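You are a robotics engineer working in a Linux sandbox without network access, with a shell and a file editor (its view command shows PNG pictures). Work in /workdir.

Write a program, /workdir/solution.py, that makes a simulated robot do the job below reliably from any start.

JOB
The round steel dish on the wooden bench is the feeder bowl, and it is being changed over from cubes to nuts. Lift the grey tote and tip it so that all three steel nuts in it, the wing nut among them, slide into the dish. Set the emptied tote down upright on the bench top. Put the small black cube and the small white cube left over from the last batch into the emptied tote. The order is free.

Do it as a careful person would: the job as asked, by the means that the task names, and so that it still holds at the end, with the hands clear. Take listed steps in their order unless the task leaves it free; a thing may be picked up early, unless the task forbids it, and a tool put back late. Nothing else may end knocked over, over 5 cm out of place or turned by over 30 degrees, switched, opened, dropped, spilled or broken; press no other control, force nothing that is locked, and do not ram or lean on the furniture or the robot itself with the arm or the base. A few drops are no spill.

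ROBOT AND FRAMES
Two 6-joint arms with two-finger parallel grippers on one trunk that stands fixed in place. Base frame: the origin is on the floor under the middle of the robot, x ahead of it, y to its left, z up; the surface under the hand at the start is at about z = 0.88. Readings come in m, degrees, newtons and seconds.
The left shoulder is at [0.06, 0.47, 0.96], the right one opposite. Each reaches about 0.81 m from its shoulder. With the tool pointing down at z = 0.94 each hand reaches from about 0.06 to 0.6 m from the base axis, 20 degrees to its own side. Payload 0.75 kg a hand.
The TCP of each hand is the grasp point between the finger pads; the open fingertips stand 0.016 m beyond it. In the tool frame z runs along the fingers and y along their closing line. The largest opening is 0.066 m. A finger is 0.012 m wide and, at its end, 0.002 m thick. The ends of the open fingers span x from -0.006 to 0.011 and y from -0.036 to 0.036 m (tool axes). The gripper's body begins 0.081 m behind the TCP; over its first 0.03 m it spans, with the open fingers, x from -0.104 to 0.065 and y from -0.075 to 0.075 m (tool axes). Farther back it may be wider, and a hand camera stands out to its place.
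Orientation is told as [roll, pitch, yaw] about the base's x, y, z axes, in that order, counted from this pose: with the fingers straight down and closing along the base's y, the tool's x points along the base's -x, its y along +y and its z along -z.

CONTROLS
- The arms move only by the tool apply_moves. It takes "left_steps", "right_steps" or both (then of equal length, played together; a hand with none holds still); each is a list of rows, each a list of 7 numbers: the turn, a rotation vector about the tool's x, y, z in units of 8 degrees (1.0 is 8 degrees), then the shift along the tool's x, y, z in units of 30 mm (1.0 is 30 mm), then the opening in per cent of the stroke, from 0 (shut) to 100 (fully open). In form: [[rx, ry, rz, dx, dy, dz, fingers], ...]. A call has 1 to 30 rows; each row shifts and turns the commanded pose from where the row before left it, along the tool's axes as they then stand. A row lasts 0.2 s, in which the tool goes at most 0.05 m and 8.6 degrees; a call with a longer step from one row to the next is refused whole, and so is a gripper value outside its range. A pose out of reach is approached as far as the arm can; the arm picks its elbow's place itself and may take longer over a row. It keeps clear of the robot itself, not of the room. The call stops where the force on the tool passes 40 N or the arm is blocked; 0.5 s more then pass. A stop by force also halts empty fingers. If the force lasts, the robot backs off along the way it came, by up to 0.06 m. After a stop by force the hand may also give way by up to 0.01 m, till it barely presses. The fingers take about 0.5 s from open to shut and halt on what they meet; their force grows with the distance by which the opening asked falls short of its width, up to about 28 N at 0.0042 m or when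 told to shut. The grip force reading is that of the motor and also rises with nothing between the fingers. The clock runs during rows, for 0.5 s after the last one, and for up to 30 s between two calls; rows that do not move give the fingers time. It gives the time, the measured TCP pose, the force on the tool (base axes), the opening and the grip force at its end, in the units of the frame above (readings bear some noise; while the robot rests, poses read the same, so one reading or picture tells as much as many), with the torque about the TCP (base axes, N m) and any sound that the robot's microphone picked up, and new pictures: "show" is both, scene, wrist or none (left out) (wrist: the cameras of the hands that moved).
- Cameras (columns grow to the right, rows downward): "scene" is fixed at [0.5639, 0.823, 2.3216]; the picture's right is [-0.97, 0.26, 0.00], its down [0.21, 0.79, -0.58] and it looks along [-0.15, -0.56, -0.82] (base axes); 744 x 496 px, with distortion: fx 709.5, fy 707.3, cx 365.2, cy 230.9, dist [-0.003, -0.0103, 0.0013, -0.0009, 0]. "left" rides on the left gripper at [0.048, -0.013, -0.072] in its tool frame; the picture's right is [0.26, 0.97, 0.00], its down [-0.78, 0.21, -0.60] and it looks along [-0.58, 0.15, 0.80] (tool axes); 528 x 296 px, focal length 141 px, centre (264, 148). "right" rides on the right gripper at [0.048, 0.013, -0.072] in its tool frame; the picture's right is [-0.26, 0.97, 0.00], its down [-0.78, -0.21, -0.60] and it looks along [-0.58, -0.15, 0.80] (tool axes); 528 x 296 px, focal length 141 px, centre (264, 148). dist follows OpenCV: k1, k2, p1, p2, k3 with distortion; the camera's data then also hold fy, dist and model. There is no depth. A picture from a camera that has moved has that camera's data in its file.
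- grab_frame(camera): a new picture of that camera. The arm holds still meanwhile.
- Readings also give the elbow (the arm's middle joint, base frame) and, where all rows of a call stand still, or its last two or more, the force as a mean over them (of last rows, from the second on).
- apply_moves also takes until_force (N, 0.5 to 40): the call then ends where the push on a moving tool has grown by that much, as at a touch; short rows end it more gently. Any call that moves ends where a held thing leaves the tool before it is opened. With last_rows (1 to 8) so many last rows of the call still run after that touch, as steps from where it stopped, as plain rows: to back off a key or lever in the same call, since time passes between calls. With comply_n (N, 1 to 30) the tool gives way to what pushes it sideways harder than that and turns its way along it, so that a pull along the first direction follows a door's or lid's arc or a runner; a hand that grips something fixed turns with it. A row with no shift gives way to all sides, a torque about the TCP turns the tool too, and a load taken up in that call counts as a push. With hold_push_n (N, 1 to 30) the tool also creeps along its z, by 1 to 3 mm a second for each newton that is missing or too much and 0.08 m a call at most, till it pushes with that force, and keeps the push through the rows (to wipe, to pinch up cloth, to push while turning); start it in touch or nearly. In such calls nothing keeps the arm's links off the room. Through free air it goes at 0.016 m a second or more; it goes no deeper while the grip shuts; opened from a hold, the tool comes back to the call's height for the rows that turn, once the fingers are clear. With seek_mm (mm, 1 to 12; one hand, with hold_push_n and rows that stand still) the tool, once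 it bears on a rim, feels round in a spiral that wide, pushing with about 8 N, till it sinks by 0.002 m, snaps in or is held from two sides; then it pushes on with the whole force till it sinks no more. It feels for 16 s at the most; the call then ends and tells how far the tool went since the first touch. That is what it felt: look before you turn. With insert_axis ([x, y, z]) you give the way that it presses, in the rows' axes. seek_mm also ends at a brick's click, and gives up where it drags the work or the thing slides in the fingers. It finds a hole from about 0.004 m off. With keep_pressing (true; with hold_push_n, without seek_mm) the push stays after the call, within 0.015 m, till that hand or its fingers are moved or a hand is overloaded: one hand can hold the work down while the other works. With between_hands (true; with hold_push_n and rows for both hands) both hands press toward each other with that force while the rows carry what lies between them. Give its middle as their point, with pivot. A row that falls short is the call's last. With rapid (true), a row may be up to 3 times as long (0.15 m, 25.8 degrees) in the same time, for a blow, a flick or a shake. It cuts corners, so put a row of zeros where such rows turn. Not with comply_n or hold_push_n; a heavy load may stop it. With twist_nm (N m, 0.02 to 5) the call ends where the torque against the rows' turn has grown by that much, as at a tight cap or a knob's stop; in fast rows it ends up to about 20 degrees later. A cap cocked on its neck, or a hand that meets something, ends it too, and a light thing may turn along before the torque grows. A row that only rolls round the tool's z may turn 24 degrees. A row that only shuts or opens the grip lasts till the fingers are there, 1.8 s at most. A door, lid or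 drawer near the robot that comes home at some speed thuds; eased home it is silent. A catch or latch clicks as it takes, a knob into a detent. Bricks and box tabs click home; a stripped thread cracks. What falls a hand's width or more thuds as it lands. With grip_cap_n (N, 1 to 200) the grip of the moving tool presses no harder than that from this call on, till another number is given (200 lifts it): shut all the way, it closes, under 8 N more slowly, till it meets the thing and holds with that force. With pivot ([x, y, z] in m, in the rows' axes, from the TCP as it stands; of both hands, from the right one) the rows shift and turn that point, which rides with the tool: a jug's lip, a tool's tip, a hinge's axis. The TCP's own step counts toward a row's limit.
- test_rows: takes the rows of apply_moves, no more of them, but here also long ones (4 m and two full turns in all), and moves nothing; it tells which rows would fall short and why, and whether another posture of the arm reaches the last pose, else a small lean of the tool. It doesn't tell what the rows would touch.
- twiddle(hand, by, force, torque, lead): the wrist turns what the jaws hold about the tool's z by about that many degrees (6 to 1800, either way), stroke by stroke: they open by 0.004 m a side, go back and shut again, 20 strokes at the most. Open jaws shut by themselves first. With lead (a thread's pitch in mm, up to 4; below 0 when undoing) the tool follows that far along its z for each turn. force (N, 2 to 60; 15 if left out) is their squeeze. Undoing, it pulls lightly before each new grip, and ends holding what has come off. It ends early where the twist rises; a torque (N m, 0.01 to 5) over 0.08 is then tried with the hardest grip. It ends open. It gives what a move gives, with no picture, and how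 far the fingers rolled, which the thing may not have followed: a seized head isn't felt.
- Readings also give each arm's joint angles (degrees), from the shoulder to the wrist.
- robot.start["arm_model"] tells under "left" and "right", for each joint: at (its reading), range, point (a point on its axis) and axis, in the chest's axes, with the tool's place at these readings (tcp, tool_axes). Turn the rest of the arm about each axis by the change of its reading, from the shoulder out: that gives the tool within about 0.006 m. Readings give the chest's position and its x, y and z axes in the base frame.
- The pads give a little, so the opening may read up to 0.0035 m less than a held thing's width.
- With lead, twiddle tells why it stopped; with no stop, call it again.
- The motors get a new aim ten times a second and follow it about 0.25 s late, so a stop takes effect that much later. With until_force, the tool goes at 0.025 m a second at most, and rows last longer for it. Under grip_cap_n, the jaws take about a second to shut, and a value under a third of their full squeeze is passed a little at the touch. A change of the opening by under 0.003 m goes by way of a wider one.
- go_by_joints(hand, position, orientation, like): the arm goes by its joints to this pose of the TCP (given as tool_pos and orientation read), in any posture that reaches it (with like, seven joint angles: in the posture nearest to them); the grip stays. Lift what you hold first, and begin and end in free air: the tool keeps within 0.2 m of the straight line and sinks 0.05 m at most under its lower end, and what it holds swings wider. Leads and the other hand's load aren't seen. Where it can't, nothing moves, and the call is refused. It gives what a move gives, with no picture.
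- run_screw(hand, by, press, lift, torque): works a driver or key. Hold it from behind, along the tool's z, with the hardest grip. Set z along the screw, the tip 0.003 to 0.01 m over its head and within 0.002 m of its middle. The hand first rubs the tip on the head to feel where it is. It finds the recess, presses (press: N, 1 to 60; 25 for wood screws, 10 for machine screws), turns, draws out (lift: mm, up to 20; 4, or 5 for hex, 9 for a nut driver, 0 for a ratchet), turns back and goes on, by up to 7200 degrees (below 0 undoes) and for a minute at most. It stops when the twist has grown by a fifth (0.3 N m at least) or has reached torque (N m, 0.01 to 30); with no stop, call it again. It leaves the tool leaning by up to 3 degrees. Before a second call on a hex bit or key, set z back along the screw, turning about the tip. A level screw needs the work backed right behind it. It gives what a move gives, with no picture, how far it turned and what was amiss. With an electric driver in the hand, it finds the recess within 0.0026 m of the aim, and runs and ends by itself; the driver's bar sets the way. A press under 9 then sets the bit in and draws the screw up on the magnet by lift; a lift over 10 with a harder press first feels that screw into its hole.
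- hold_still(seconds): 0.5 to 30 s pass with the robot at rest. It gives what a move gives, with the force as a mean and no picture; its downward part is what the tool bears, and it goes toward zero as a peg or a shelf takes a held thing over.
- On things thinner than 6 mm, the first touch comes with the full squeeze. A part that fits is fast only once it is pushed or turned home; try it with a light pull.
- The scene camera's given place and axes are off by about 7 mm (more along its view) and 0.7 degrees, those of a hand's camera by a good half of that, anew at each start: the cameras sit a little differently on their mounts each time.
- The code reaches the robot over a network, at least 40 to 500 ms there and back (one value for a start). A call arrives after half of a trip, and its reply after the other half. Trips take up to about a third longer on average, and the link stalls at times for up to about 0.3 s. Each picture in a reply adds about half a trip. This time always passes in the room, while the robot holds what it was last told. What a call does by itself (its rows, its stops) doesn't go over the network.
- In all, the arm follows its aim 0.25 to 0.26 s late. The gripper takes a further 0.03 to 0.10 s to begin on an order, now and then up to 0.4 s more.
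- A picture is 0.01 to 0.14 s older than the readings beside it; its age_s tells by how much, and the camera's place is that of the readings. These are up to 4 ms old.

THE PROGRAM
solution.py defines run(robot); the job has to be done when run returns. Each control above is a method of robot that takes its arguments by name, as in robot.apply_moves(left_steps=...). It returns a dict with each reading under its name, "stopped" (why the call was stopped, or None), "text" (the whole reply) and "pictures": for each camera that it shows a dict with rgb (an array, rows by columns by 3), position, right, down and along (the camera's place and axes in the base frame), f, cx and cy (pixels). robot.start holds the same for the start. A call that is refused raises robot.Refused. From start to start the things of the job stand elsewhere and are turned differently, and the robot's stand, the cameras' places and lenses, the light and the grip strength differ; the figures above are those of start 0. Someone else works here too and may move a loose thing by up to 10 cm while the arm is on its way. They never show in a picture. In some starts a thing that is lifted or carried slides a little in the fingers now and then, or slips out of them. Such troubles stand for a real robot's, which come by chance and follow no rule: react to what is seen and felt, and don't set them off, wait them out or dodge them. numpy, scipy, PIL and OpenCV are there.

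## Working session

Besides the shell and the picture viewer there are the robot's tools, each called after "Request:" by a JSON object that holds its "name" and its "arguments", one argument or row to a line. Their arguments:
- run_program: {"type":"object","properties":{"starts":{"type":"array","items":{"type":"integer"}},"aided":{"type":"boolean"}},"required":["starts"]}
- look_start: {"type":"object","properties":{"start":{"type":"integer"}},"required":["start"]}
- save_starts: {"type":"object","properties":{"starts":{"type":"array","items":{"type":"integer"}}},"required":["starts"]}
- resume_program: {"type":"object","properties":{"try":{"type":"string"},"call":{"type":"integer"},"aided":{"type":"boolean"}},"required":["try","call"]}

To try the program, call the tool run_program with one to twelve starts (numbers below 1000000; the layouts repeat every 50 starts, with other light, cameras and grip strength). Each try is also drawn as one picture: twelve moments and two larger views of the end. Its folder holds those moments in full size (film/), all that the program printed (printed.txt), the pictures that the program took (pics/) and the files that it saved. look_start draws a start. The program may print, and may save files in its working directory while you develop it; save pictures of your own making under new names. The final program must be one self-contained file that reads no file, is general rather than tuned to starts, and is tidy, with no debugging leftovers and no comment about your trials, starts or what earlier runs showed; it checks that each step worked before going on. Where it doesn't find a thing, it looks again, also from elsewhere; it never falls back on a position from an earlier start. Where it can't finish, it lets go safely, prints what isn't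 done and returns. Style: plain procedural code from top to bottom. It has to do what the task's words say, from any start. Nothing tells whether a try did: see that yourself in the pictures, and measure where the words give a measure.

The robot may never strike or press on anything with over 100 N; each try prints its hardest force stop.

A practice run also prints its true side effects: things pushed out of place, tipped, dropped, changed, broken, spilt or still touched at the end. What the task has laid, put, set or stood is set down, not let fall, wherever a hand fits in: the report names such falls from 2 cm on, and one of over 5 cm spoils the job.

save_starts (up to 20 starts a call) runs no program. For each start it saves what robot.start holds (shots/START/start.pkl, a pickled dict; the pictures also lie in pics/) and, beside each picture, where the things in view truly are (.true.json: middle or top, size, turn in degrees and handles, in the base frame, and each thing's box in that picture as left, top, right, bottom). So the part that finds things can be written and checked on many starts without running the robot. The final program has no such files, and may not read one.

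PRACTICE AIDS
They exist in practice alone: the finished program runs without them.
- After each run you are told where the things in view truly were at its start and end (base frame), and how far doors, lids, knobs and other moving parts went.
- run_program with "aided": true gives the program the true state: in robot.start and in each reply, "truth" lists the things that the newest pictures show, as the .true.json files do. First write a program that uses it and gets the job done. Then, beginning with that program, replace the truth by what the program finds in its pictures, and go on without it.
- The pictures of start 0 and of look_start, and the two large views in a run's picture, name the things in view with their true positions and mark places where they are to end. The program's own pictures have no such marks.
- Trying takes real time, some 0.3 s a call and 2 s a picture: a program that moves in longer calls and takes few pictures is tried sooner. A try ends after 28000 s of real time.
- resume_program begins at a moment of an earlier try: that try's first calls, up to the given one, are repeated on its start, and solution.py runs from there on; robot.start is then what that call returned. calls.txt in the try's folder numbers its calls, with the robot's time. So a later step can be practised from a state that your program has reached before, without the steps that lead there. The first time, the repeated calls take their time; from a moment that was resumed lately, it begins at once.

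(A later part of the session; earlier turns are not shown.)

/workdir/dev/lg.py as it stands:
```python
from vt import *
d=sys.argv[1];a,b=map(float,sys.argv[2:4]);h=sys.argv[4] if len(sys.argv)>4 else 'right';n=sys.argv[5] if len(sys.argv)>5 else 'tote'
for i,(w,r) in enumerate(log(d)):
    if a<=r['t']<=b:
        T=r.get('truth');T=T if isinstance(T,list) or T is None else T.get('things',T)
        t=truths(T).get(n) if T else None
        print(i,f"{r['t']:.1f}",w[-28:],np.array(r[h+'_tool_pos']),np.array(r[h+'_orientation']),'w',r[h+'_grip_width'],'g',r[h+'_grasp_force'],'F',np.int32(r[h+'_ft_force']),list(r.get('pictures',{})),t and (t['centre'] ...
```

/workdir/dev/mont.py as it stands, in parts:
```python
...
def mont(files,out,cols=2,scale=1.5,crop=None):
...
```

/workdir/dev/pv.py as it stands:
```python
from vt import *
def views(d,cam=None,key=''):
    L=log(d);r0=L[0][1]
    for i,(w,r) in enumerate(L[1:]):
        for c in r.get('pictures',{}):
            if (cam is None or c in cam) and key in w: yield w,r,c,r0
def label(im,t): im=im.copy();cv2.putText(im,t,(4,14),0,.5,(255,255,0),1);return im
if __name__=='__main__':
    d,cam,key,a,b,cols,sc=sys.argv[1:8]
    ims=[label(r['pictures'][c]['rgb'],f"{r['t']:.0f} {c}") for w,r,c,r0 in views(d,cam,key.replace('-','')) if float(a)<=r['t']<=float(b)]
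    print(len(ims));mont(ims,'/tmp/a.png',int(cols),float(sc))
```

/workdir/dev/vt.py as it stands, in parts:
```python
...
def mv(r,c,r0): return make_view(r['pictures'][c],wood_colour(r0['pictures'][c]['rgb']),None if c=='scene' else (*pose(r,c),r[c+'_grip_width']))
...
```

Request:
{"name": "run_program", "arguments": {
  "starts": [0,1,7,47,13,22],
  "aided": true
}}

```text
start 0: the program ran to its end; ended at 261 s after 165 calls; force stops 0; side effects: none; picture: runs/010_start0/film.png
truly, at the start (base frame, m): grey tote middle [0.42, 0.0, 0.94], turned -90.0 degrees; steel parts dish middle [0.489, -0.269, 0.901], turned 57.0 degrees; nut middle [0.42, 0.0, 0.888], turned -90.0 degrees; wing nut middle [0.45, -0.025, 0.894], turned -90.0 degrees; nut middle [0.42, -0.05, 0.888], turned -90.0 degrees; side bench top top [0.538, -0.12, 0.88], turned -90.0 degrees; cube middle [0.241, -0.209, 0.892], turned -69.0 degrees; cube middle [0.48, 0.2, 0.892], turned -118.0 degrees; pen middle [0.318, 0.744, 0.961], turned -93.0 degrees; pen middle [0.318, 0.786, 0.961], turned -88.0 degrees; cube middle [0.226, 0.746, 0.897], turned -89.0 degrees; spray bottle trigger middle [0.682, 0.352, 1.105], turned to -0.0 degrees (shut 0.0, open 20.0); worn pen middle [0.318, 0.828, 0.961], turned -96.0 degrees; lid middle [0.7, -0.32, 1.09], turned -90.0 degrees; microfibre cloth middle [0.433, -0.463, 0.883], its own corners [[0.286, -0.33, 0.883], [0.297, -0.59, 0.883], [0.563, -0.586, 0.883], [0.552, -0.327, 0.886]], 100% lying open; cube middle [0.226, 0.788, 0.897], turned -91.0 degrees
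truly, at the end (base frame, m): grey tote middle [0.42, -0.005, 0.94], turned -91.0 degrees; steel parts dish middle [0.489, -0.269, 0.901], turned 57.0 degrees; nut middle [0.457, -0.23, 0.902], turned -73.0 degrees; wing nut middle [0.458, -0.256, 0.904], turned 159.0 degrees; nut middle [0.449, -0.243, 0.902], turned -39.0 degrees; side bench top top [0.538, -0.12, 0.88], turned -90.0 degrees; cube middle [0.241, -0.209, 0.892], turned -69.0 degrees; cube middle [0.416, -0.037, 0.896], turned -89.0 degrees
truly, parts that move: spray bottle trigger turns from 0 (shut) to 20 (open) degrees: -0 at the start, -0 to -0 on the way, -0 at the end; second socket switch turns from -7 (shut) to 7 (open) degrees: 7 at the start, 7 to 7 on the way, 7 at the end; socket switch turns from -7 (shut) to 7 (open) degrees: -7 at the start, -7 to -7 on the way, -7 at the end
Setback: the black cube is not where it was.
Setback: the black cube is not where it was.
Setback: the black cube is not where it was.
Setback: the black cube is not where it was.
Setback: the black cube is not where it was.

start 1: the program ran to its end; ended at 235 s after 156 calls; force stops 0; side effects: none; picture: runs/010_start1/film.png
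truly, at the start (base frame, m): grey tote middle [0.42, 0.0, 0.94], turned -90.0 degrees; steel parts dish middle [0.496, -0.293, 0.901], turned 79.0 degrees; nut middle [0.42, 0.0, 0.888], turned -90.0 degrees; wing nut middle [0.45, -0.025, 0.894], turned -90.0 degrees; nut middle [0.42, -0.05, 0.888], turned -90.0 degrees; side bench top top [0.538, -0.12, 0.88], turned -90.0 degrees; cube middle [0.296, -0.273, 0.892], turned -173.0 degrees; cube middle [0.403, 0.182, 0.892], turned -97.0 degrees; pen middle [0.318, 0.744, 0.961], turned -93.0 degrees; pen middle [0.318, 0.786, 0.961], turned -88.0 degrees; cube middle [0.226, 0.746, 0.897], turned -89.0 degrees; spray bottle trigger middle [0.682, 0.352, 1.105], turned to -0.0 degrees (shut 0.0, open 20.0); worn pen middle [0.318, 0.828, 0.961], turned -96.0 degrees; microfibre cloth middle [0.433, -0.463, 0.883], its own corners [[0.286, -0.33, 0.883], [0.297, -0.59, 0.883], [0.563, -0.586, 0.883], [0.552, -0.327, 0.886]], 100% lying open; cube middle [0.226, 0.788, 0.897], turned -91.0 degrees; lid middle [0.7, -0.32, 1.09], turned -90.0 degrees
truly, at the end (base frame, m): grey tote middle [0.39, -0.018, 0.94], turned -91.0 degrees; steel parts dish middle [0.496, -0.293, 0.901], turned 79.0 degrees; nut middle [0.493, -0.276, 0.902], turned -56.0 degrees; wing nut middle [0.445, -0.29, 0.901], turned 77.0 degrees; nut middle [0.499, -0.243, 0.898], turned -106.0 degrees; side bench top top [0.538, -0.12, 0.88], turned -90.0 degrees; cube middle [0.379, -0.015, 0.896], turned -180.0 degrees; cube middle [0.39, -0.058, 0.896], turned -92.0 degrees
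truly, parts that move: spray bottle trigger turns from 0 (shut) to 20 (open) degrees: -0 at the start, -0 to -0 on the way, -0 at the end; second socket switch turns from -7 (shut) to 7 (open) degrees: 7 at the start, 7 to 7 on the way, 7 at the end; socket switch turns from -7 (shut) to 7 (open) degrees: -7 at the start, -7 to -7 on the way, -7 at the end

start 7: the program ran to its end; ended at 321 s after 240 calls; force stops 0; side effects: none; picture: runs/010_start7/film.png
truly, at the start (base frame, m): grey tote middle [0.42, 0.0, 0.94], turned -90.0 degrees; steel parts dish middle [0.515, -0.284, 0.901], turned 52.0 degrees; nut middle [0.42, 0.0, 0.888], turned -90.0 degrees; wing nut middle [0.45, -0.025, 0.894], turned -90.0 degrees; nut middle [0.42, -0.05, 0.888], turned -90.0 degrees; side bench top top [0.538, -0.12, 0.88], turned -90.0 degrees; cube middle [0.279, -0.297, 0.892], turned -84.0 degrees; cube middle [0.531, 0.179, 0.892], turned 156.0 degrees; pen middle [0.318, 0.744, 0.961], turned -93.0 degrees; pen middle [0.318, 0.786, 0.961], turned -88.0 degrees; cube middle [0.226, 0.746, 0.897], turned -89.0 degrees; spray bottle trigger middle [0.682, 0.352, 1.105], turned to -0.0 degrees (shut 0.0, open 20.0); worn pen middle [0.318, 0.828, 0.961], turned -96.0 degrees; microfibre cloth middle [0.433, -0.463, 0.883], its own corners [[0.286, -0.33, 0.883], [0.297, -0.59, 0.883], [0.563, -0.586, 0.883], [0.552, -0.327, 0.886]], 100% lying open; cube middle [0.226, 0.788, 0.897], turned -91.0 degrees; lid middle [0.7, -0.32, 1.09], turned -90.0 degrees
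truly, at the end (base frame, m): grey tote middle [0.37, 0.021, 0.94], turned -90.0 degrees; steel parts dish middle [0.515, -0.284, 0.901], turned 52.0 degrees; nut middle [0.534, -0.271, 0.902], turned -160.0 degrees; wing nut middle [0.491, -0.279, 0.899], turned 170.0 degrees; nut middle [0.467, -0.265, 0.898], turned 56.0 degrees; side bench top top [0.538, -0.12, 0.88], turned -90.0 degrees; cube middle [0.361, 0.029, 0.896], turned -91.0 degrees; cube middle [0.378, -0.032, 0.896], turned 180.0 degrees
truly, parts that move: spray bottle trigger turns from 0 (shut) to 20 (open) degrees: -0 at the start, -0 to -0 on the way, -0 at the end; second socket switch turns from -7 (shut) to 7 (open) degrees: 7 at the start, 7 to 7 on the way, 7 at the end; socket switch turns from -7 (shut) to 7 (open) degrees: -7 at the start, -7 to -7 on the way, -7 at the end
Setback: the tote slipped.

start 47: the program ran to its end; ended at 264 s after 178 calls; force stops 0; side effects: none; picture: runs/010_start47/film.png
truly, at the start (base frame, m): grey tote middle [0.42, 0.05, 0.94], turned -90.0 degrees; steel parts dish middle [0.567, -0.193, 0.901], turned 88.0 degrees; nut middle [0.42, 0.05, 0.888], turned -90.0 degrees; wing nut middle [0.45, 0.025, 0.894], turned -90.0 degrees; nut middle [0.42, 0.0, 0.888], turned -90.0 degrees; side bench top top [0.538, -0.07, 0.88], turned -90.0 degrees; cube middle [0.271, -0.166, 0.892], turned -59.0 degrees; cube middle [0.432, 0.268, 0.892], turned -125.0 degrees
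truly, at the end (base frame, m): grey tote middle [0.363, 0.059, 0.94], turned -91.0 degrees; steel parts dish middle [0.567, -0.193, 0.901], turned 88.0 degrees; nut middle [0.554, -0.243, 0.898], turned 89.0 degrees; wing nut middle [0.537, -0.196, 0.904], turned 48.0 degrees; nut middle [0.55, -0.222, 0.898], turned -79.0 degrees; side bench top top [0.538, -0.07, 0.88], turned -90.0 degrees; cube middle [0.271, -0.166, 0.892], turned -59.0 degrees; cube middle [0.363, 0.042, 0.896], turned -96.0 degrees; microfibre cloth middle [0.433, -0.413, 0.883], its own corners [[0.286, -0.28, 0.883], [0.297, -0.54, 0.883], [0.563, -0.536, 0.883], [0.552, -0.277, 0.886]], 100% lying open
truly, parts that move: second socket switch turns from -7 (shut) to 7 (open) degrees: 7 at the start, 7 to 7 on the way, 7 at the end; socket switch turns from -7 (shut) to 7 (open) degrees: -7 at the start, -7 to -7 on the way, -7 at the end; spray bottle trigger turns from 0 (shut) to 20 (open) degrees: -0 at the start, -0 to -0 on the way, -0 at the end
Setback: the black cube is not where it was.
Setback: the black cube is not where it was.
Setback: the black cube is not where it was.
Setback: the black cube is not where it was.
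Setback: the black cube is not where it was.

start 13: the program ran to its end; ended at 205 s after 161 calls; force stops 0; side effects: none; picture: runs/010_start13/film.png
truly, at the start (base frame, m): grey tote middle [0.47, 0.0, 0.94], turned -90.0 degrees; steel parts dish middle [0.535, -0.278, 0.901], turned -49.0 degrees; nut middle [0.47, 0.0, 0.888], turned -90.0 degrees; wing nut middle [0.5, -0.025, 0.894], turned -90.0 degrees; nut middle [0.47, -0.05, 0.888], turned -90.0 degrees; side bench top top [0.588, -0.12, 0.88], turned -90.0 degrees; cube middle [0.293, -0.213, 0.892], turned 162.0 degrees; cube middle [0.456, 0.184, 0.892], turned 47.0 degrees; pen middle [0.368, 0.744, 0.961], turned -93.0 degrees; pen middle [0.368, 0.786, 0.961], turned -88.0 degrees; cube middle [0.276, 0.746, 0.897], turned -89.0 degrees; worn pen middle [0.368, 0.828, 0.961], turned -96.0 degrees; cube middle [0.276, 0.788, 0.897], turned -91.0 degrees; wand switch middle [0.168, 0.773, 0.903], slid to 0.0 (shut 0.0, open 0.008); cube pallet middle [0.255, 0.788, 0.886], turned -90.0 degrees; loop wand middle [0.168, 0.807, 0.89], turned 90.0 degrees
truly, at the end (base frame, m): grey tote middle [0.454, -0.007, 0.94], turned -90.0 degrees; steel parts dish middle [0.535, -0.278, 0.901], turned -49.0 degrees; nut middle [0.576, -0.294, 0.898], turned 8.0 degrees; wing nut middle [0.494, -0.296, 0.899], turned 139.0 degrees; nut middle [0.496, -0.275, 0.898], turned 23.0 degrees; side bench top top [0.588, -0.12, 0.88], turned -90.0 degrees; cube middle [0.454, 0.035, 0.896], turned -94.0 degrees; cube middle [0.454, -0.051, 0.896], turned 89.0 degrees
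truly, parts that move: wand switch slides from 0 (shut) to 8 (open) mm: 0 at the start, 0 to 0 on the way, 0 at the end; spray bottle trigger turns from 0 (shut) to 20 (open) degrees: -0 at the start, -0 to -0 on the way, -0 at the end; desk lamp switch slides from 0 (shut) to 2 (open) mm: -0 at the start, -0 to -0 on the way, -0 at the end; right side bench drawer slides from 0 (shut) to 385 (open) mm: 0 at the start, 0 to 0 on the way, 0 at the end; left side bench drawer slides from 0 (shut) to 385 (open) mm: 0 at the start, 0 to 0 on the way, 0 at the end; socket switch turns from -7 (shut) to 7 (open) degrees: -7 at the start, -7 to -7 on the way, -7 at the end; second socket switch turns from -7 (shut) to 7 (open) degrees: 7 at the start, 7 to 7 on the way, 7 at the end

start 22: the program ran to its end; ended at 264 s after 193 calls; force stops 0; side effects: none; picture: runs/010_start22/film.png
truly, at the start (base frame, m): grey tote middle [0.47, -0.05, 0.94], turned -90.0 degrees; steel parts dish middle [0.594, -0.32, 0.901], turned 34.0 degrees; nut middle [0.47, -0.05, 0.888], turned -90.0 degrees; wing nut middle [0.5, -0.075, 0.894], turned -90.0 degrees; nut middle [0.47, -0.1, 0.888], turned -90.0 degrees; side bench top top [0.588, -0.17, 0.88], turned -90.0 degrees; cube middle [0.422, -0.324, 0.892], turned -149.0 degrees; cube middle [0.491, 0.137, 0.892], turned -141.0 degrees; pen middle [0.368, 0.694, 0.961], turned -93.0 degrees; pen middle [0.368, 0.736, 0.961], turned -88.0 degrees; cube middle [0.276, 0.696, 0.897], turned -89.0 degrees; worn pen middle [0.368, 0.778, 0.961], turned -96.0 degrees; cube middle [0.276, 0.738, 0.897], turned -91.0 degrees; wand switch middle [0.168, 0.723, 0.903], slid to 0.0 (shut 0.0, open 0.008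); cube pallet middle [0.255, 0.738, 0.886], turned -90.0 degrees; loop wand middle [0.168, 0.757, 0.89], turned 90.0 degrees
truly, at the end (base frame, m): grey tote middle [0.393, -0.042, 0.94], turned -90.0 degrees; steel parts dish middle [0.594, -0.32, 0.901], turned 34.0 degrees; nut middle [0.56, -0.319, 0.898], turned 87.0 degrees; wing nut middle [0.587, -0.347, 0.899], turned -158.0 degrees; nut middle [0.541, -0.324, 0.902], turned 40.0 degrees; side bench top top [0.588, -0.17, 0.88], turned -90.0 degrees; cube middle [0.391, 0.002, 0.896], turned -23.0 degrees; cube middle [0.398, -0.085, 0.896], turned -177.0 degrees
truly, parts that move: wand switch slides from 0 (shut) to 8 (open) mm: 0 at the start, 0 to 0 on the way, 0 at the end; right side bench drawer slides from 0 (shut) to 385 (open) mm: 0 at the start, 0 to 0 on the way, 0 at the end; left side bench drawer slides from 0 (shut) to 385 (open) mm: 0 at the start, 0 to 0 on the way, 0 at the end; second socket switch turns from -7 (shut) to 7 (open) degrees: 7 at the start, 7 to 7 on the way, 7 at the end; desk lamp switch slides from 0 (shut) to 2 (open) mm: -0 at the start, -0 to -0 on the way, -0 at the end; spray bottle trigger turns from 0 (shut) to 20 (open) degrees: -0 at the start, -0 to -0 on the way, -0 at the end; socket switch turns from -7 (shut) to 7 (open) degrees: -7 at the start, -7 to -7 on the way, -7 at the end
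Setback: the left arm is blocked.
```

```bash
cd /workdir; grep -h -B3 -A3 '!!' runs/010_start{7,22}/out.txt | cut -c1-170; grep -h "cube wrist\|pick\|lowered" runs/010_start*/out.txt; cd dev; python3 - <<'E'
from pv import *
ims=[]
for d in('010_start0','010_start47'):
    for w,r,c,r0 in list(views(d,'right','stow_cube/close_in'))[:2]:
        v=mv(r,c,r0);ims+=[v['rgb'],np.uint8(np.dstack([v['black cube']*255,v['open']*80,(v['edges'].reshape(16,296,528).min(0)<.5)*255]))]
mont(ims,'/tmp/a.png',2,1.4)
E
```

```text
105.5 set_tote_down r [ 0.408 -0.148  1.182] err [0 0 2] lead [1 1 3] F 34 w 0.0037 q [46 13 51 -9 92 61]
110.3 set_tote_down r [ 0.355 -0.104  1.128] err [ 3  5 -5] lead [-3 -5 19] F 28 w 0.0037 q [54 10 65 -7 85  6]
    free [-0.049  0.01   0.   ]
!!SETBACK in move the tote slipped
117.1 let_go/park r [ 0.112 -0.204  1.102] err [1 6 1] lead [-1 -5  2] F 15 w 0.0662 q [ 79 -16  99   0  97   0]
    search tote scene 0.79 [0.428 0.049 0.882] [0 0 5]
    search dish scene 0.82 [ 0.523 -0.271  0.89 ] [0 0 3]
--
201.5 stow_cube/close_in l [0.414 0.088 1.083] err [0 0 2] lead [0 0 1] F 29 w 0.0243 q [ 45  35  32   5 106 -44]
    search tote wrist 0.54 [ 0.417 -0.029  0.869] [2 2 0]
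205.4 stow_cube/close_in l [0.426 0.024 1.035] err [1 0 0] lead [-3  2 23] F 27 w 0.0243 q [ 42  30  56  26  72 -49]
!!SETBACK in move the left arm is blocked
215.8 let_go l [0.49  0.141 1.058] err [  1  -3 -11] lead [-1  3 15] F 21 w 0.0243 q [ 27  19  72  32  65 -51]
218.5 let_go l [0.489 0.145 0.911] err [1 0 7] lead [-1  0 -3] F 5 w 0.0239 q [ 26  25  92  45  43 -74]
224.6 let_go/park l [0.112 0.206 1.101] err [ 2 -4  0] lead [-2  4  3] F 13 w 0.0656 q [ 79 -15  99   0  97   1]
    lowered right [ 0  2 -1]
    pick right [ 0.     0.643 -0.766]
    search black cube wrist 0.38 [ 0.245 -0.2    0.879] [ 0 -2 22]
    search black cube wrist 0.71 [ 0.234 -0.198  0.875] [-2  0 21]
    pick right [ 0.     0.643 -0.766]
    search black cube wrist 0.36 [ 0.244 -0.199  0.878] [ 1  0 21]
    pick right [ 0.     0.643 -0.766]
    search black cube wrist 0.39 [ 0.245 -0.201  0.88 ] [ 0 -1 23]
    search black cube wrist 0.70 [ 0.233 -0.198  0.878] [-1  0 23]
    pick right [ 0.     0.643 -0.766]
    search black cube wrist 0.39 [ 0.245 -0.2    0.88 ] [ 2  0 21]
    pick right [ 0.     0.643 -0.766]
    search black cube wrist 0.39 [ 0.244 -0.199  0.879] [ 1 -1 22]
    pick left [ 0.22  -0.604 -0.766]
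    search white cube wrist 0.64 [0.492 0.197 0.896] [ -2  -2 -24]
    search white cube wrist 0.63 [0.489 0.199 0.889] [ -2  -3 -24]
    lowered left [ 3 -4  6]
    lowered right [ 0  2 -2]
    pick right [ 0.     0.5   -0.866]
    search black cube wrist 0.60 [ 0.301 -0.269  0.879] [0 0 4]
    search black cube wrist 0.54 [ 0.298 -0.272  0.883] [0 0 1]
    lowered right [0 0 9]
    pick left [-0.    -0.643 -0.766]
    search white cube wrist 0.77 [0.4   0.177 0.877] [ -3   0 -11]
    search white cube wrist 0.75 [0.4   0.178 0.877] [ 0 -1 -9]
    lowered left [ 3 -5  1]
    lowered right [ 0  1 -1]
    pick right [ 0.643  0.    -0.766]
    search black cube wrist 0.89 [ 0.311 -0.214  0.888] [-4 -2 70]
    search black cube wrist 0.88 [ 0.302 -0.209  0.888] [-2 -2 72]
    lowered right [ 0  3 -6]
    pick left [ 0.22  -0.604 -0.766]
    search white cube wrist 0.60 [0.459 0.18  0.88 ] [-1 -1 45]
    search white cube wrist 0.61 [0.457 0.178 0.879] [-1 -1 48]
    lowered left [ 2 -2  7]
    lowered right [ 0  0 -1]
    search black cube wrist 0.79 [ 0.416 -0.352  0.882] [ 0  0 27]
    pick right [-0.    -0.174 -0.985]
    search black cube wrist 0.86 [ 0.42  -0.322  0.887] [ 0  0 28]
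    search black cube wrist 0.87 [ 0.42  -0.322  0.884] [ 0  0 28]
    lowered right [ 0 -2  3]
    pick left [-0.22  -0.604 -0.766]
    search white cube wrist 0.85 [0.476 0.143 0.876] [-1  6 34]
    search white cube wrist 0.69 [0.485 0.14  0.88 ] [ 0  3 37]
    search white cube wrist 0.76 [0.489 0.115 0.883] [-1  1 17]
    pick left [-0.087 -0.492 -0.866]
    search white cube wrist 0.89 [0.485 0.147 0.879] [ 2  3 17]
    search white cube wrist 0.84 [0.491 0.145 0.881] [ 1  1 17]
    lowered left [ 2 -4 -5]
    lowered right [ 0  4 -6]
    search black cube wrist 0.78 [ 0.262 -0.175  0.891] [ 0  0 29]
    pick right [ 0.     0.5   -0.866]
    search black cube wrist 0.54 [ 0.272 -0.155  0.878] [ 1  0 28]
    search black cube wrist 0.45 [ 0.272 -0.163  0.882] [ 1  0 29]
    search black cube wrist 0.77 [ 0.261 -0.177  0.892] [ 0  0 28]
    pick right [ 0.     0.5   -0.866]
    search black cube wrist 0.50 [ 0.271 -0.155  0.879] [ 0  0 29]
    search black cube wrist 0.70 [ 0.26  -0.182  0.913] [ 0  0 28]
    pick right [ 0.     0.5   -0.866]
    search black cube wrist 0.46 [ 0.272 -0.156  0.879] [ 0  0 29]
    search black cube wrist 0.77 [ 0.264 -0.169  0.885] [ 0 -1 29]
    pick right [ 0.     0.5   -0.866]
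    search black cube wrist 0.50 [ 0.272 -0.157  0.879] [ 0  0 28]
    search black cube wrist 0.47 [ 0.272 -0.163  0.882] [ 0  0 29]
    search black cube wrist 0.72 [ 0.263 -0.183  0.903] [-3 -1 29]
    pick right [ 0.     0.5   -0.866]
    search black cube wrist 0.50 [ 0.271 -0.154  0.878] [ 2  1 30]
    pick left [ 0.171 -0.47  -0.866]
    search white cube wrist 0.62 [0.427 0.261 0.879] [ 0  2 57]
    search white cube wrist 0.70 [0.429 0.261 0.88 ] [-1  2 54]
    lowered left [ 0 -1  2]
    lowered right [-1  3 -4]
    pick right [ 0.     0.342 -0.94 ]
    search black cube wrist 0.58 [ 0.278 -0.288  0.88 ] [0 0 0]
    search black cube wrist 0.63 [ 0.277 -0.296  0.882] [0 0 1]
    lowered right [0 1 0]
    pick left [ 0.22  -0.604 -0.766]
    search white cube wrist 0.68 [0.526 0.167 0.859] [ 0  4 55]
    search white cube wrist 0.66 [0.528 0.178 0.872] [-1 -3 61]
    lowered left [ 2 -6 -2]
```

View /tmp/a.png

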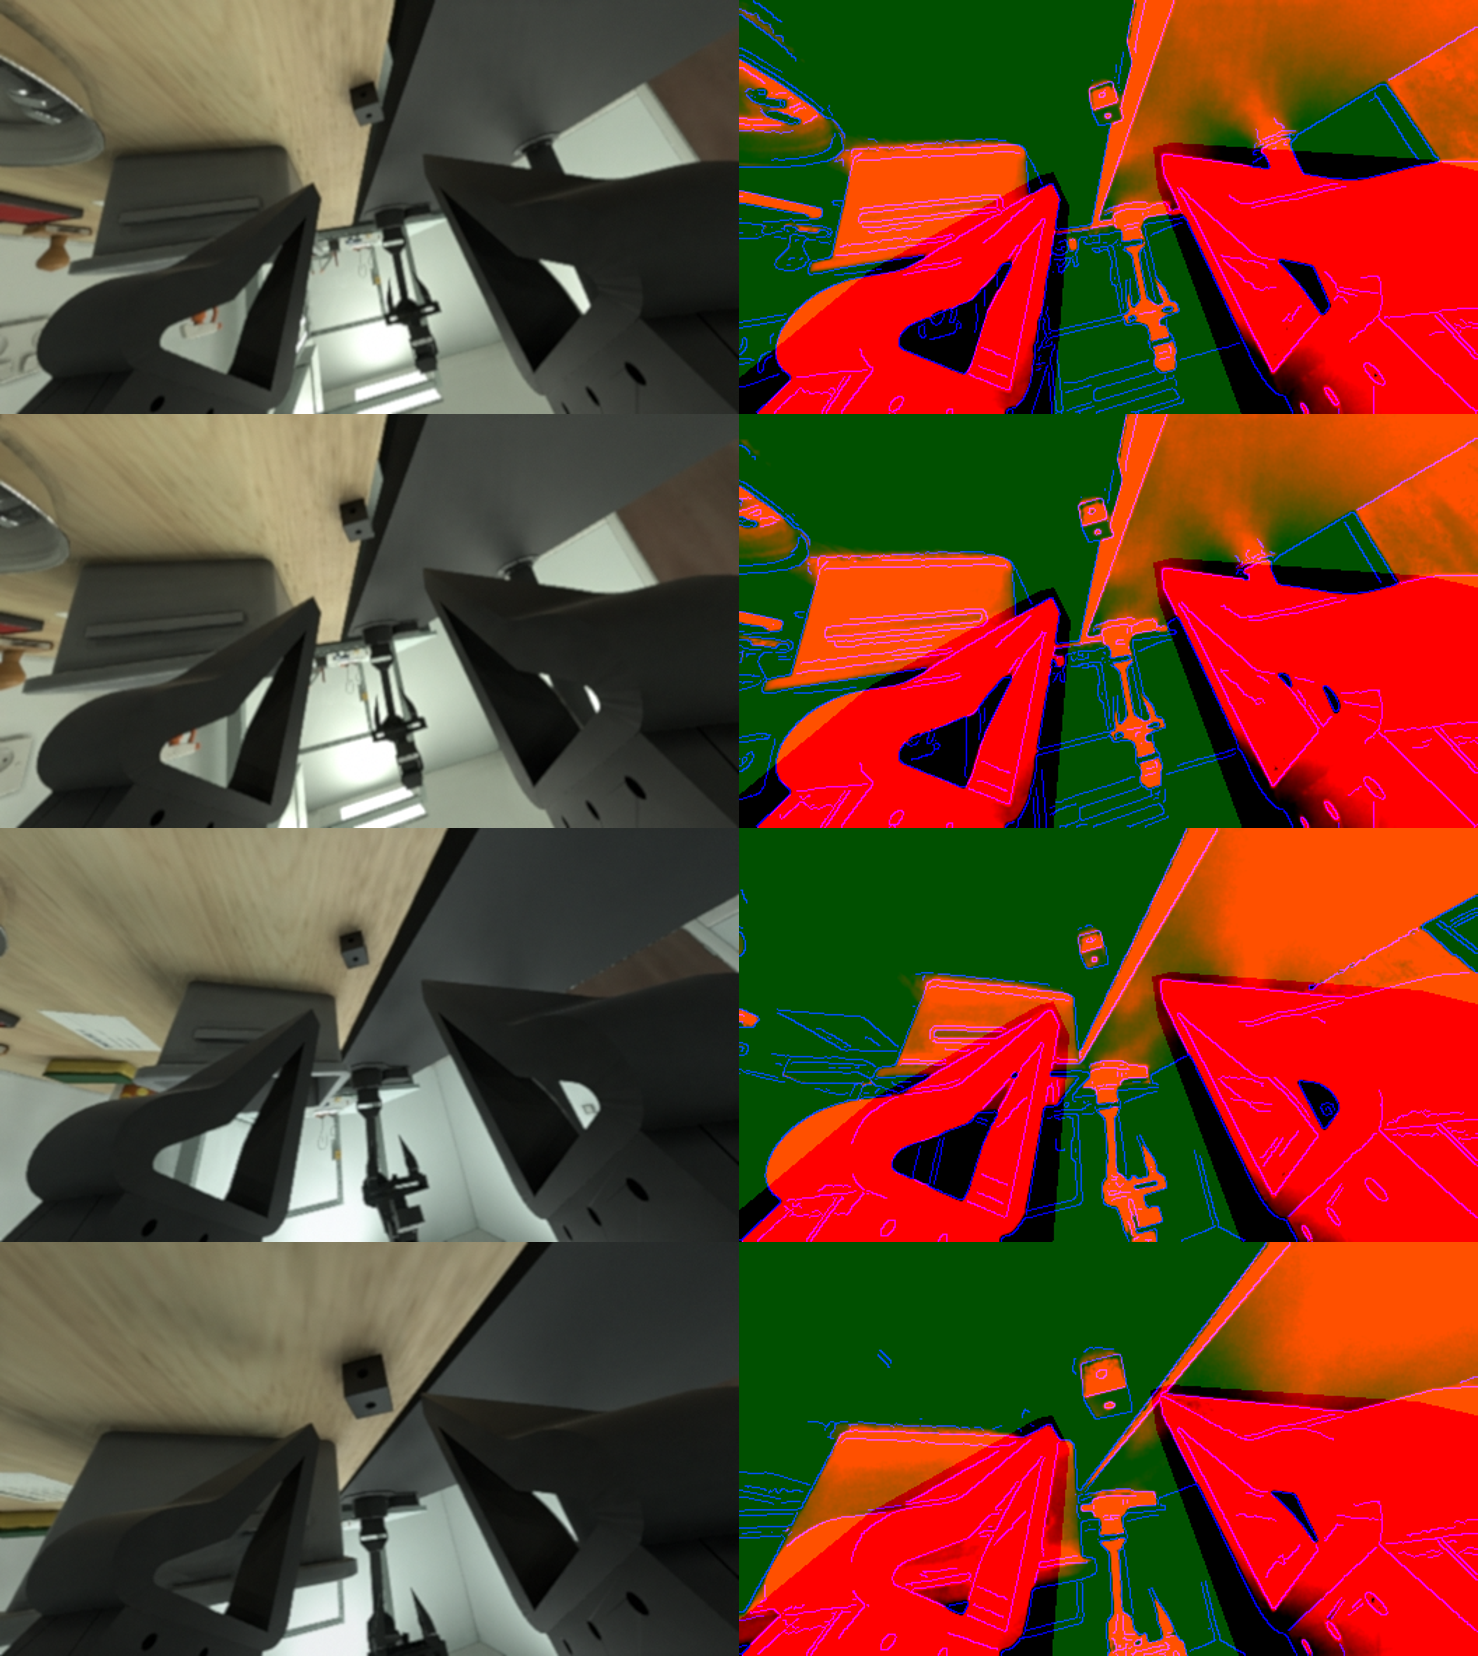

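```bash
cd /workdir/dev; python3 lg.py 010_start7 15 27 | cut -c1-190;  python3 lg.py 010_start7 104 118 | cut -c1-190; python3 lg.py 009_start7 278 296 | cut -c1-190; python3 lg.py 010_start22 198 216 left| cut -c1-190; python3 pv.py 010_start22 left - 198 260 3 1
```

```text
11 15.2 take_tote [0.33  0.006 0.961] [  1.8 -24.6  86.6] w 0.008 g 33.1 F [3 6 8] [] ([0.418, 0.0, 0.94], -90.0, 0, [0.88, 1.0])
12 15.2 take_tote [0.33  0.006 0.961] [  1.8 -24.6  86.6] w 0.008 g 33.1 F [3 6 8] ['scene'] ([0.418, 0.0, 0.94], -90.0, 0, [0.88, 1.0])
13 18.6 take_tote [0.33  0.008 0.962] [ -4.7 -22.6  89. ] w 0.0045 g 33.0 F [15 23 -1] [] ([0.416, 0.002, 0.942], -90.0, 1, [0.88, 1.004])
14 19.8 take_tote [0.329 0.007 0.982] [ -6.  -24.   89.5] w 0.0044 g 32.8 F [ 8 14 -9] [] ([0.416, 0.003, 0.964], -89.0, 1, [0.9, 1.027])
15 21.6 take_tote [ 0.319 -0.011  1.05 ] [ -4.4 -21.5  89. ] w 0.0044 g 32.4 F [  0   1 -16] [] ([0.406, -0.017, 1.029], -89.0, 2, [0.963, 1.095])
16 22.6 take_tote [ 0.321 -0.012  1.072] [ -6.4 -24.5  89.5] w 0.0044 g 32.6 F [ 4  8 -8] [] ([0.409, -0.016, 1.054], -90.0, 2, [0.989, 1.119])
17 24.4 tip_tote [ 0.34  -0.063  1.109] [ -5.7 -23.   68.3] w 0.0044 g 33.4 F [14 23  3] [] ([0.42, -0.1, 1.092], -111.0, 1, [1.029, 1.155])
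18 26.0 tip_tote [ 0.351 -0.11   1.134] [ -6.  -22.3  49.1] w 0.0044 g 33.1 F [12 18  2] [] ([0.413, -0.171, 1.119], -130.0, 1, [1.055, 1.183])
73 105.5 set_tote_down [ 0.408 -0.148  1.182] [ 15.9 -17.9 -19.5] w 0.0037 g 33.1 F [-16 -17 -25] [] ([0.389, -0.221, 1.137], 169.0, 21, [1.038, 1.236])
74 107.3 set_tote_down [ 0.392 -0.126  1.155] [  6.8 -20.9   7. ] w 0.0037 g 33.5 F [14 17  9] [] ([0.407, -0.206, 1.124], -167.0, 12, [1.035, 1.213])
75 109.1 set_tote_down [ 0.369 -0.11   1.136] [ -1.6 -20.5  34.6] w 0.0037 g 33.2 F [15 20  7] [] ([0.419, -0.179, 1.117], -142.0, 4, [1.047, 1.188])
76 110.3 set_tote_down [ 0.355 -0.104  1.128] [ -5.3 -19.3  47.7] w 0.0037 g 33.0 F [16 21  8] [] ([0.419, -0.162, 1.115], -130.0, 1, [1.052, 1.178])
77 112.1 set_tote_down [ 0.317 -0.04   1.103] [ -5.5 -22.3  71. ] w 0.0037 g 33.3 F [0 0 1] [] ([0.4, -0.066, 1.088], -106.0, 3, [1.019, 1.157])
78 113.7 set_tote_down [0.283 0.012 1.068] [ -6.9 -24.4  89.5] w 0.0 g 24.9 F [-4 -9 -1] [] ([0.353, 0.019, 0.949], -87.0, 3, [0.881, 1.017])
79 115.1 let_go [0.282 0.014 1.069] [ -7.3 -24.6  90.1] w 0.0381 g 0.0 F [-1 -6  2] [] ([0.357, 0.016, 0.94], -85.0, 0, [0.88, 1.0])
80 117.1 let_go/park [ 0.112 -0.204  1.102] [-0.3  0.2 78.2] w 0.0662 g 0.0 F [ 3 13  7] [] ([0.42, 0.042, 0.94], -85.0, 0, [0.88, 1.0])
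81 117.1 locate [ 0.112 -0.204  1.102] [-0.3  0.2 78.2] w 0.0662 g 0.0 F [ 3 13  7] ['scene'] ([0.42, 0.042, 0.94], -85.0, 0, [0.88, 1.0])
211 278.9 take_tote [0.282 0.012 0.966] [ -4.4 -22.   88.1] w 0.0049 g 32.8 F [ 6  9 -7] [] ([0.369, 0.014, 0.941], -90.0, 1, [0.88, 1.003])
212 280.1 take_tote [0.281 0.013 0.983] [ -5.8 -23.5  89.7] w 0.0049 g 32.9 F [  1   3 -14] [] ([0.368, 0.017, 0.961], -89.0, 2, [0.896, 1.026])
213 282.0 take_tote [ 0.274 -0.003  1.055] [ -4.5 -21.5  88.7] w 0.0049 g 33.2 F [  1   1 -16] [] ([0.361, -0.001, 1.031], -90.0, 1, [0.968, 1.093])
214 283.8 tip_tote [ 0.323 -0.062  1.099] [ -5.3 -20.5  66. ] w 0.0049 g 32.9 F [  2   5 -11] [] ([0.403, -0.095, 1.078], -113.0, 1, [1.016, 1.141])
215 285.2 tip_tote [ 0.352 -0.112  1.129] [ -6.2 -21.6  49.8] w 0.0131 g 33.1 F [  2   1 -15] [] ([0.409, -0.157, 1.055], -130.0, 15, [0.967, 1.142])
216 289.9 let_go/set_tote_down [ 0.325 -0.002  1.13 ] [  3.  -23.1  85.1] w 0.0136 g 32.8 F [4 7 4] [] ([0.38, 0.0, 1.036], -93.0, 29, [0.933, 1.139])
217 290.7 let_go/set_tote_down [ 0.325 -0.001  1.129] [  2.9 -23.4  85.6] w 0.0136 g 33.0 F [11 15  8] [] ([0.38, 0.002, 1.036], -92.0, 28, [0.932, 1.14])
218 292.6 let_go/set_tote_down [0.325 0.011 1.073] [  3.  -23.   86.5] w 0.0136 g 33.3 F [21 29  7] [] ([0.379, 0.014, 0.979], -91.0, 29, [0.876, 1.082])
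219 294.6 let_go/set_tote_down [0.281 0.009 1.06 ] [  1.4 -25.2  87.7] w 0.0135 g 32.9 F [15 24  4] [] ([0.342, 0.012, 0.971], -90.0, 24, [0.875, 1.067])
220 296.0 let_go/set_tote_down [0.278 0.009 1.026] [  1.6 -26.   87.1] w 0.0113 g 33.1 F [ 7 17  2] [] ([0.357, 0.012, 0.956], -89.0, 11, [0.878, 1.034])
141 198.4 stow_cube [0.487 0.143 0.933] [ -6.  -38.5 -68.7] w 0.0243 g 33.6 F [ 0  0 -8] [] ([0.41, -0.05, 0.94], -91.0, 0, [0.88, 1.0])
142 199.6 stow_cube/close_in [0.491 0.141 1.062] [ -7.6 -36.5 -67.6] w 0.0243 g 32.8 F [ 0  0 -7] [] ([0.41, -0.05, 0.94], -91.0, 0, [0.88, 1.0])
143 201.5 stow_cube/close_in [0.414 0.088 1.083] [ -0.2  -7.6 -90.9] w 0.0243 g 33.1 F [-18  18 -13] [] ([0.41, -0.05, 0.94], -91.0, 0, [0.88, 1.0])
144 201.5 stow_cube/close_in [0.414 0.088 1.083] [ -0.2  -7.6 -90.9] w 0.0243 g 33.1 F [-18  18 -13] ['left'] ([0.41, -0.05, 0.94], -91.0, 0, [0.88, 1.0])
145 203.8 stow_cube/close_in [0.424 0.029 1.022] [ -4.4 -26.4 -88.4] w 0.0243 g 33.0 F [ 20 -21   6] [] ([0.41, -0.05, 0.94], -91.0, 0, [0.88, 1.0])
146 204.6 stow_cube/close_in [0.427 0.022 1.015] [ -4.7 -29.6 -86.9] w 0.0243 g 32.8 F [ 20 -19   4] [] ([0.41, -0.05, 0.94], -91.0, 0, [0.88, 1.0])
147 205.4 stow_cube/close_in [0.426 0.024 1.035] [ -3.9 -32.8 -86.9] w 0.0243 g 33.0 F [ 19 -17   6] [] ([0.41, -0.05, 0.94], -91.0, 0, [0.88, 1.0])
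148 207.2 stow_cube/close_in [ 0.43  -0.052  0.94 ] [ -3.2 -32.1 -87.3] w 0.0243 g 32.2 F [-17  20   0] [] ([0.41, -0.051, 0.94], -91.0, 0, [0.88, 1.0])
149 208.0 stow_cube/close_in [ 0.435 -0.063  0.938] [ -0.6 -33.3 -89.1] w 0.0243 g 32.6 F [-12  18  11] [] ([0.412, -0.059, 0.94], -92.0, 0, [0.88, 1.0])
150 208.9 stow_cube/close_in [ 0.435 -0.066  0.938] [ -0.4 -33.6 -89.2] w 0.0243 g 32.8 F [-9 20 17] [] ([0.412, -0.062, 0.94], -93.0, 0, [0.88, 1.0])
151 209.7 stow_cube/close_in [ 0.433 -0.067  0.94 ] [ -2.3 -32.9 -87.6] w 0.0243 g 33.0 F [-12  25  15] [] ([0.411, -0.063, 0.94], -93.0, 0, [0.88, 1.0])
152 210.5 stow_cube/close_in [ 0.433 -0.067  0.94 ] [ -2.3 -32.5 -87.5] w 0.0243 g 33.2 F [-12  25  15] [] ([0.411, -0.064, 0.94], -93.0, 0, [0.88, 1.0])
153 211.3 stow_cube/close_in [ 0.433 -0.067  0.94 ] [ -2.5 -32.5 -87.5] w 0.0243 g 33.2 F [-12  23  14] [] ([0.411, -0.064, 0.94], -93.0, 0, [0.88, 1.0])
154 212.6 let_go [ 0.395 -0.024  0.947] [-13.9 -17.3 -83.6] w 0.0243 g 32.7 F [ 4 -7 -3] [] ([0.387, -0.043, 0.94], -88.0, 0, [0.88, 1.0])
155 214.4 let_go [0.464 0.062 1.018] [-10.8 -29.8 -75. ] w 0.0243 g 32.9 F [ 19 -16   5] [] ([0.389, -0.043, 0.94], -89.0, 0, [0.88, 1.0])
156 215.8 let_go [0.49  0.141 1.058] [ -5.7 -38.1 -69.3] w 0.0243 g 33.3 F [19 -8  4] [] ([0.393, -0.042, 0.94], -90.0, 0, [0.88, 1.0])
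5
```

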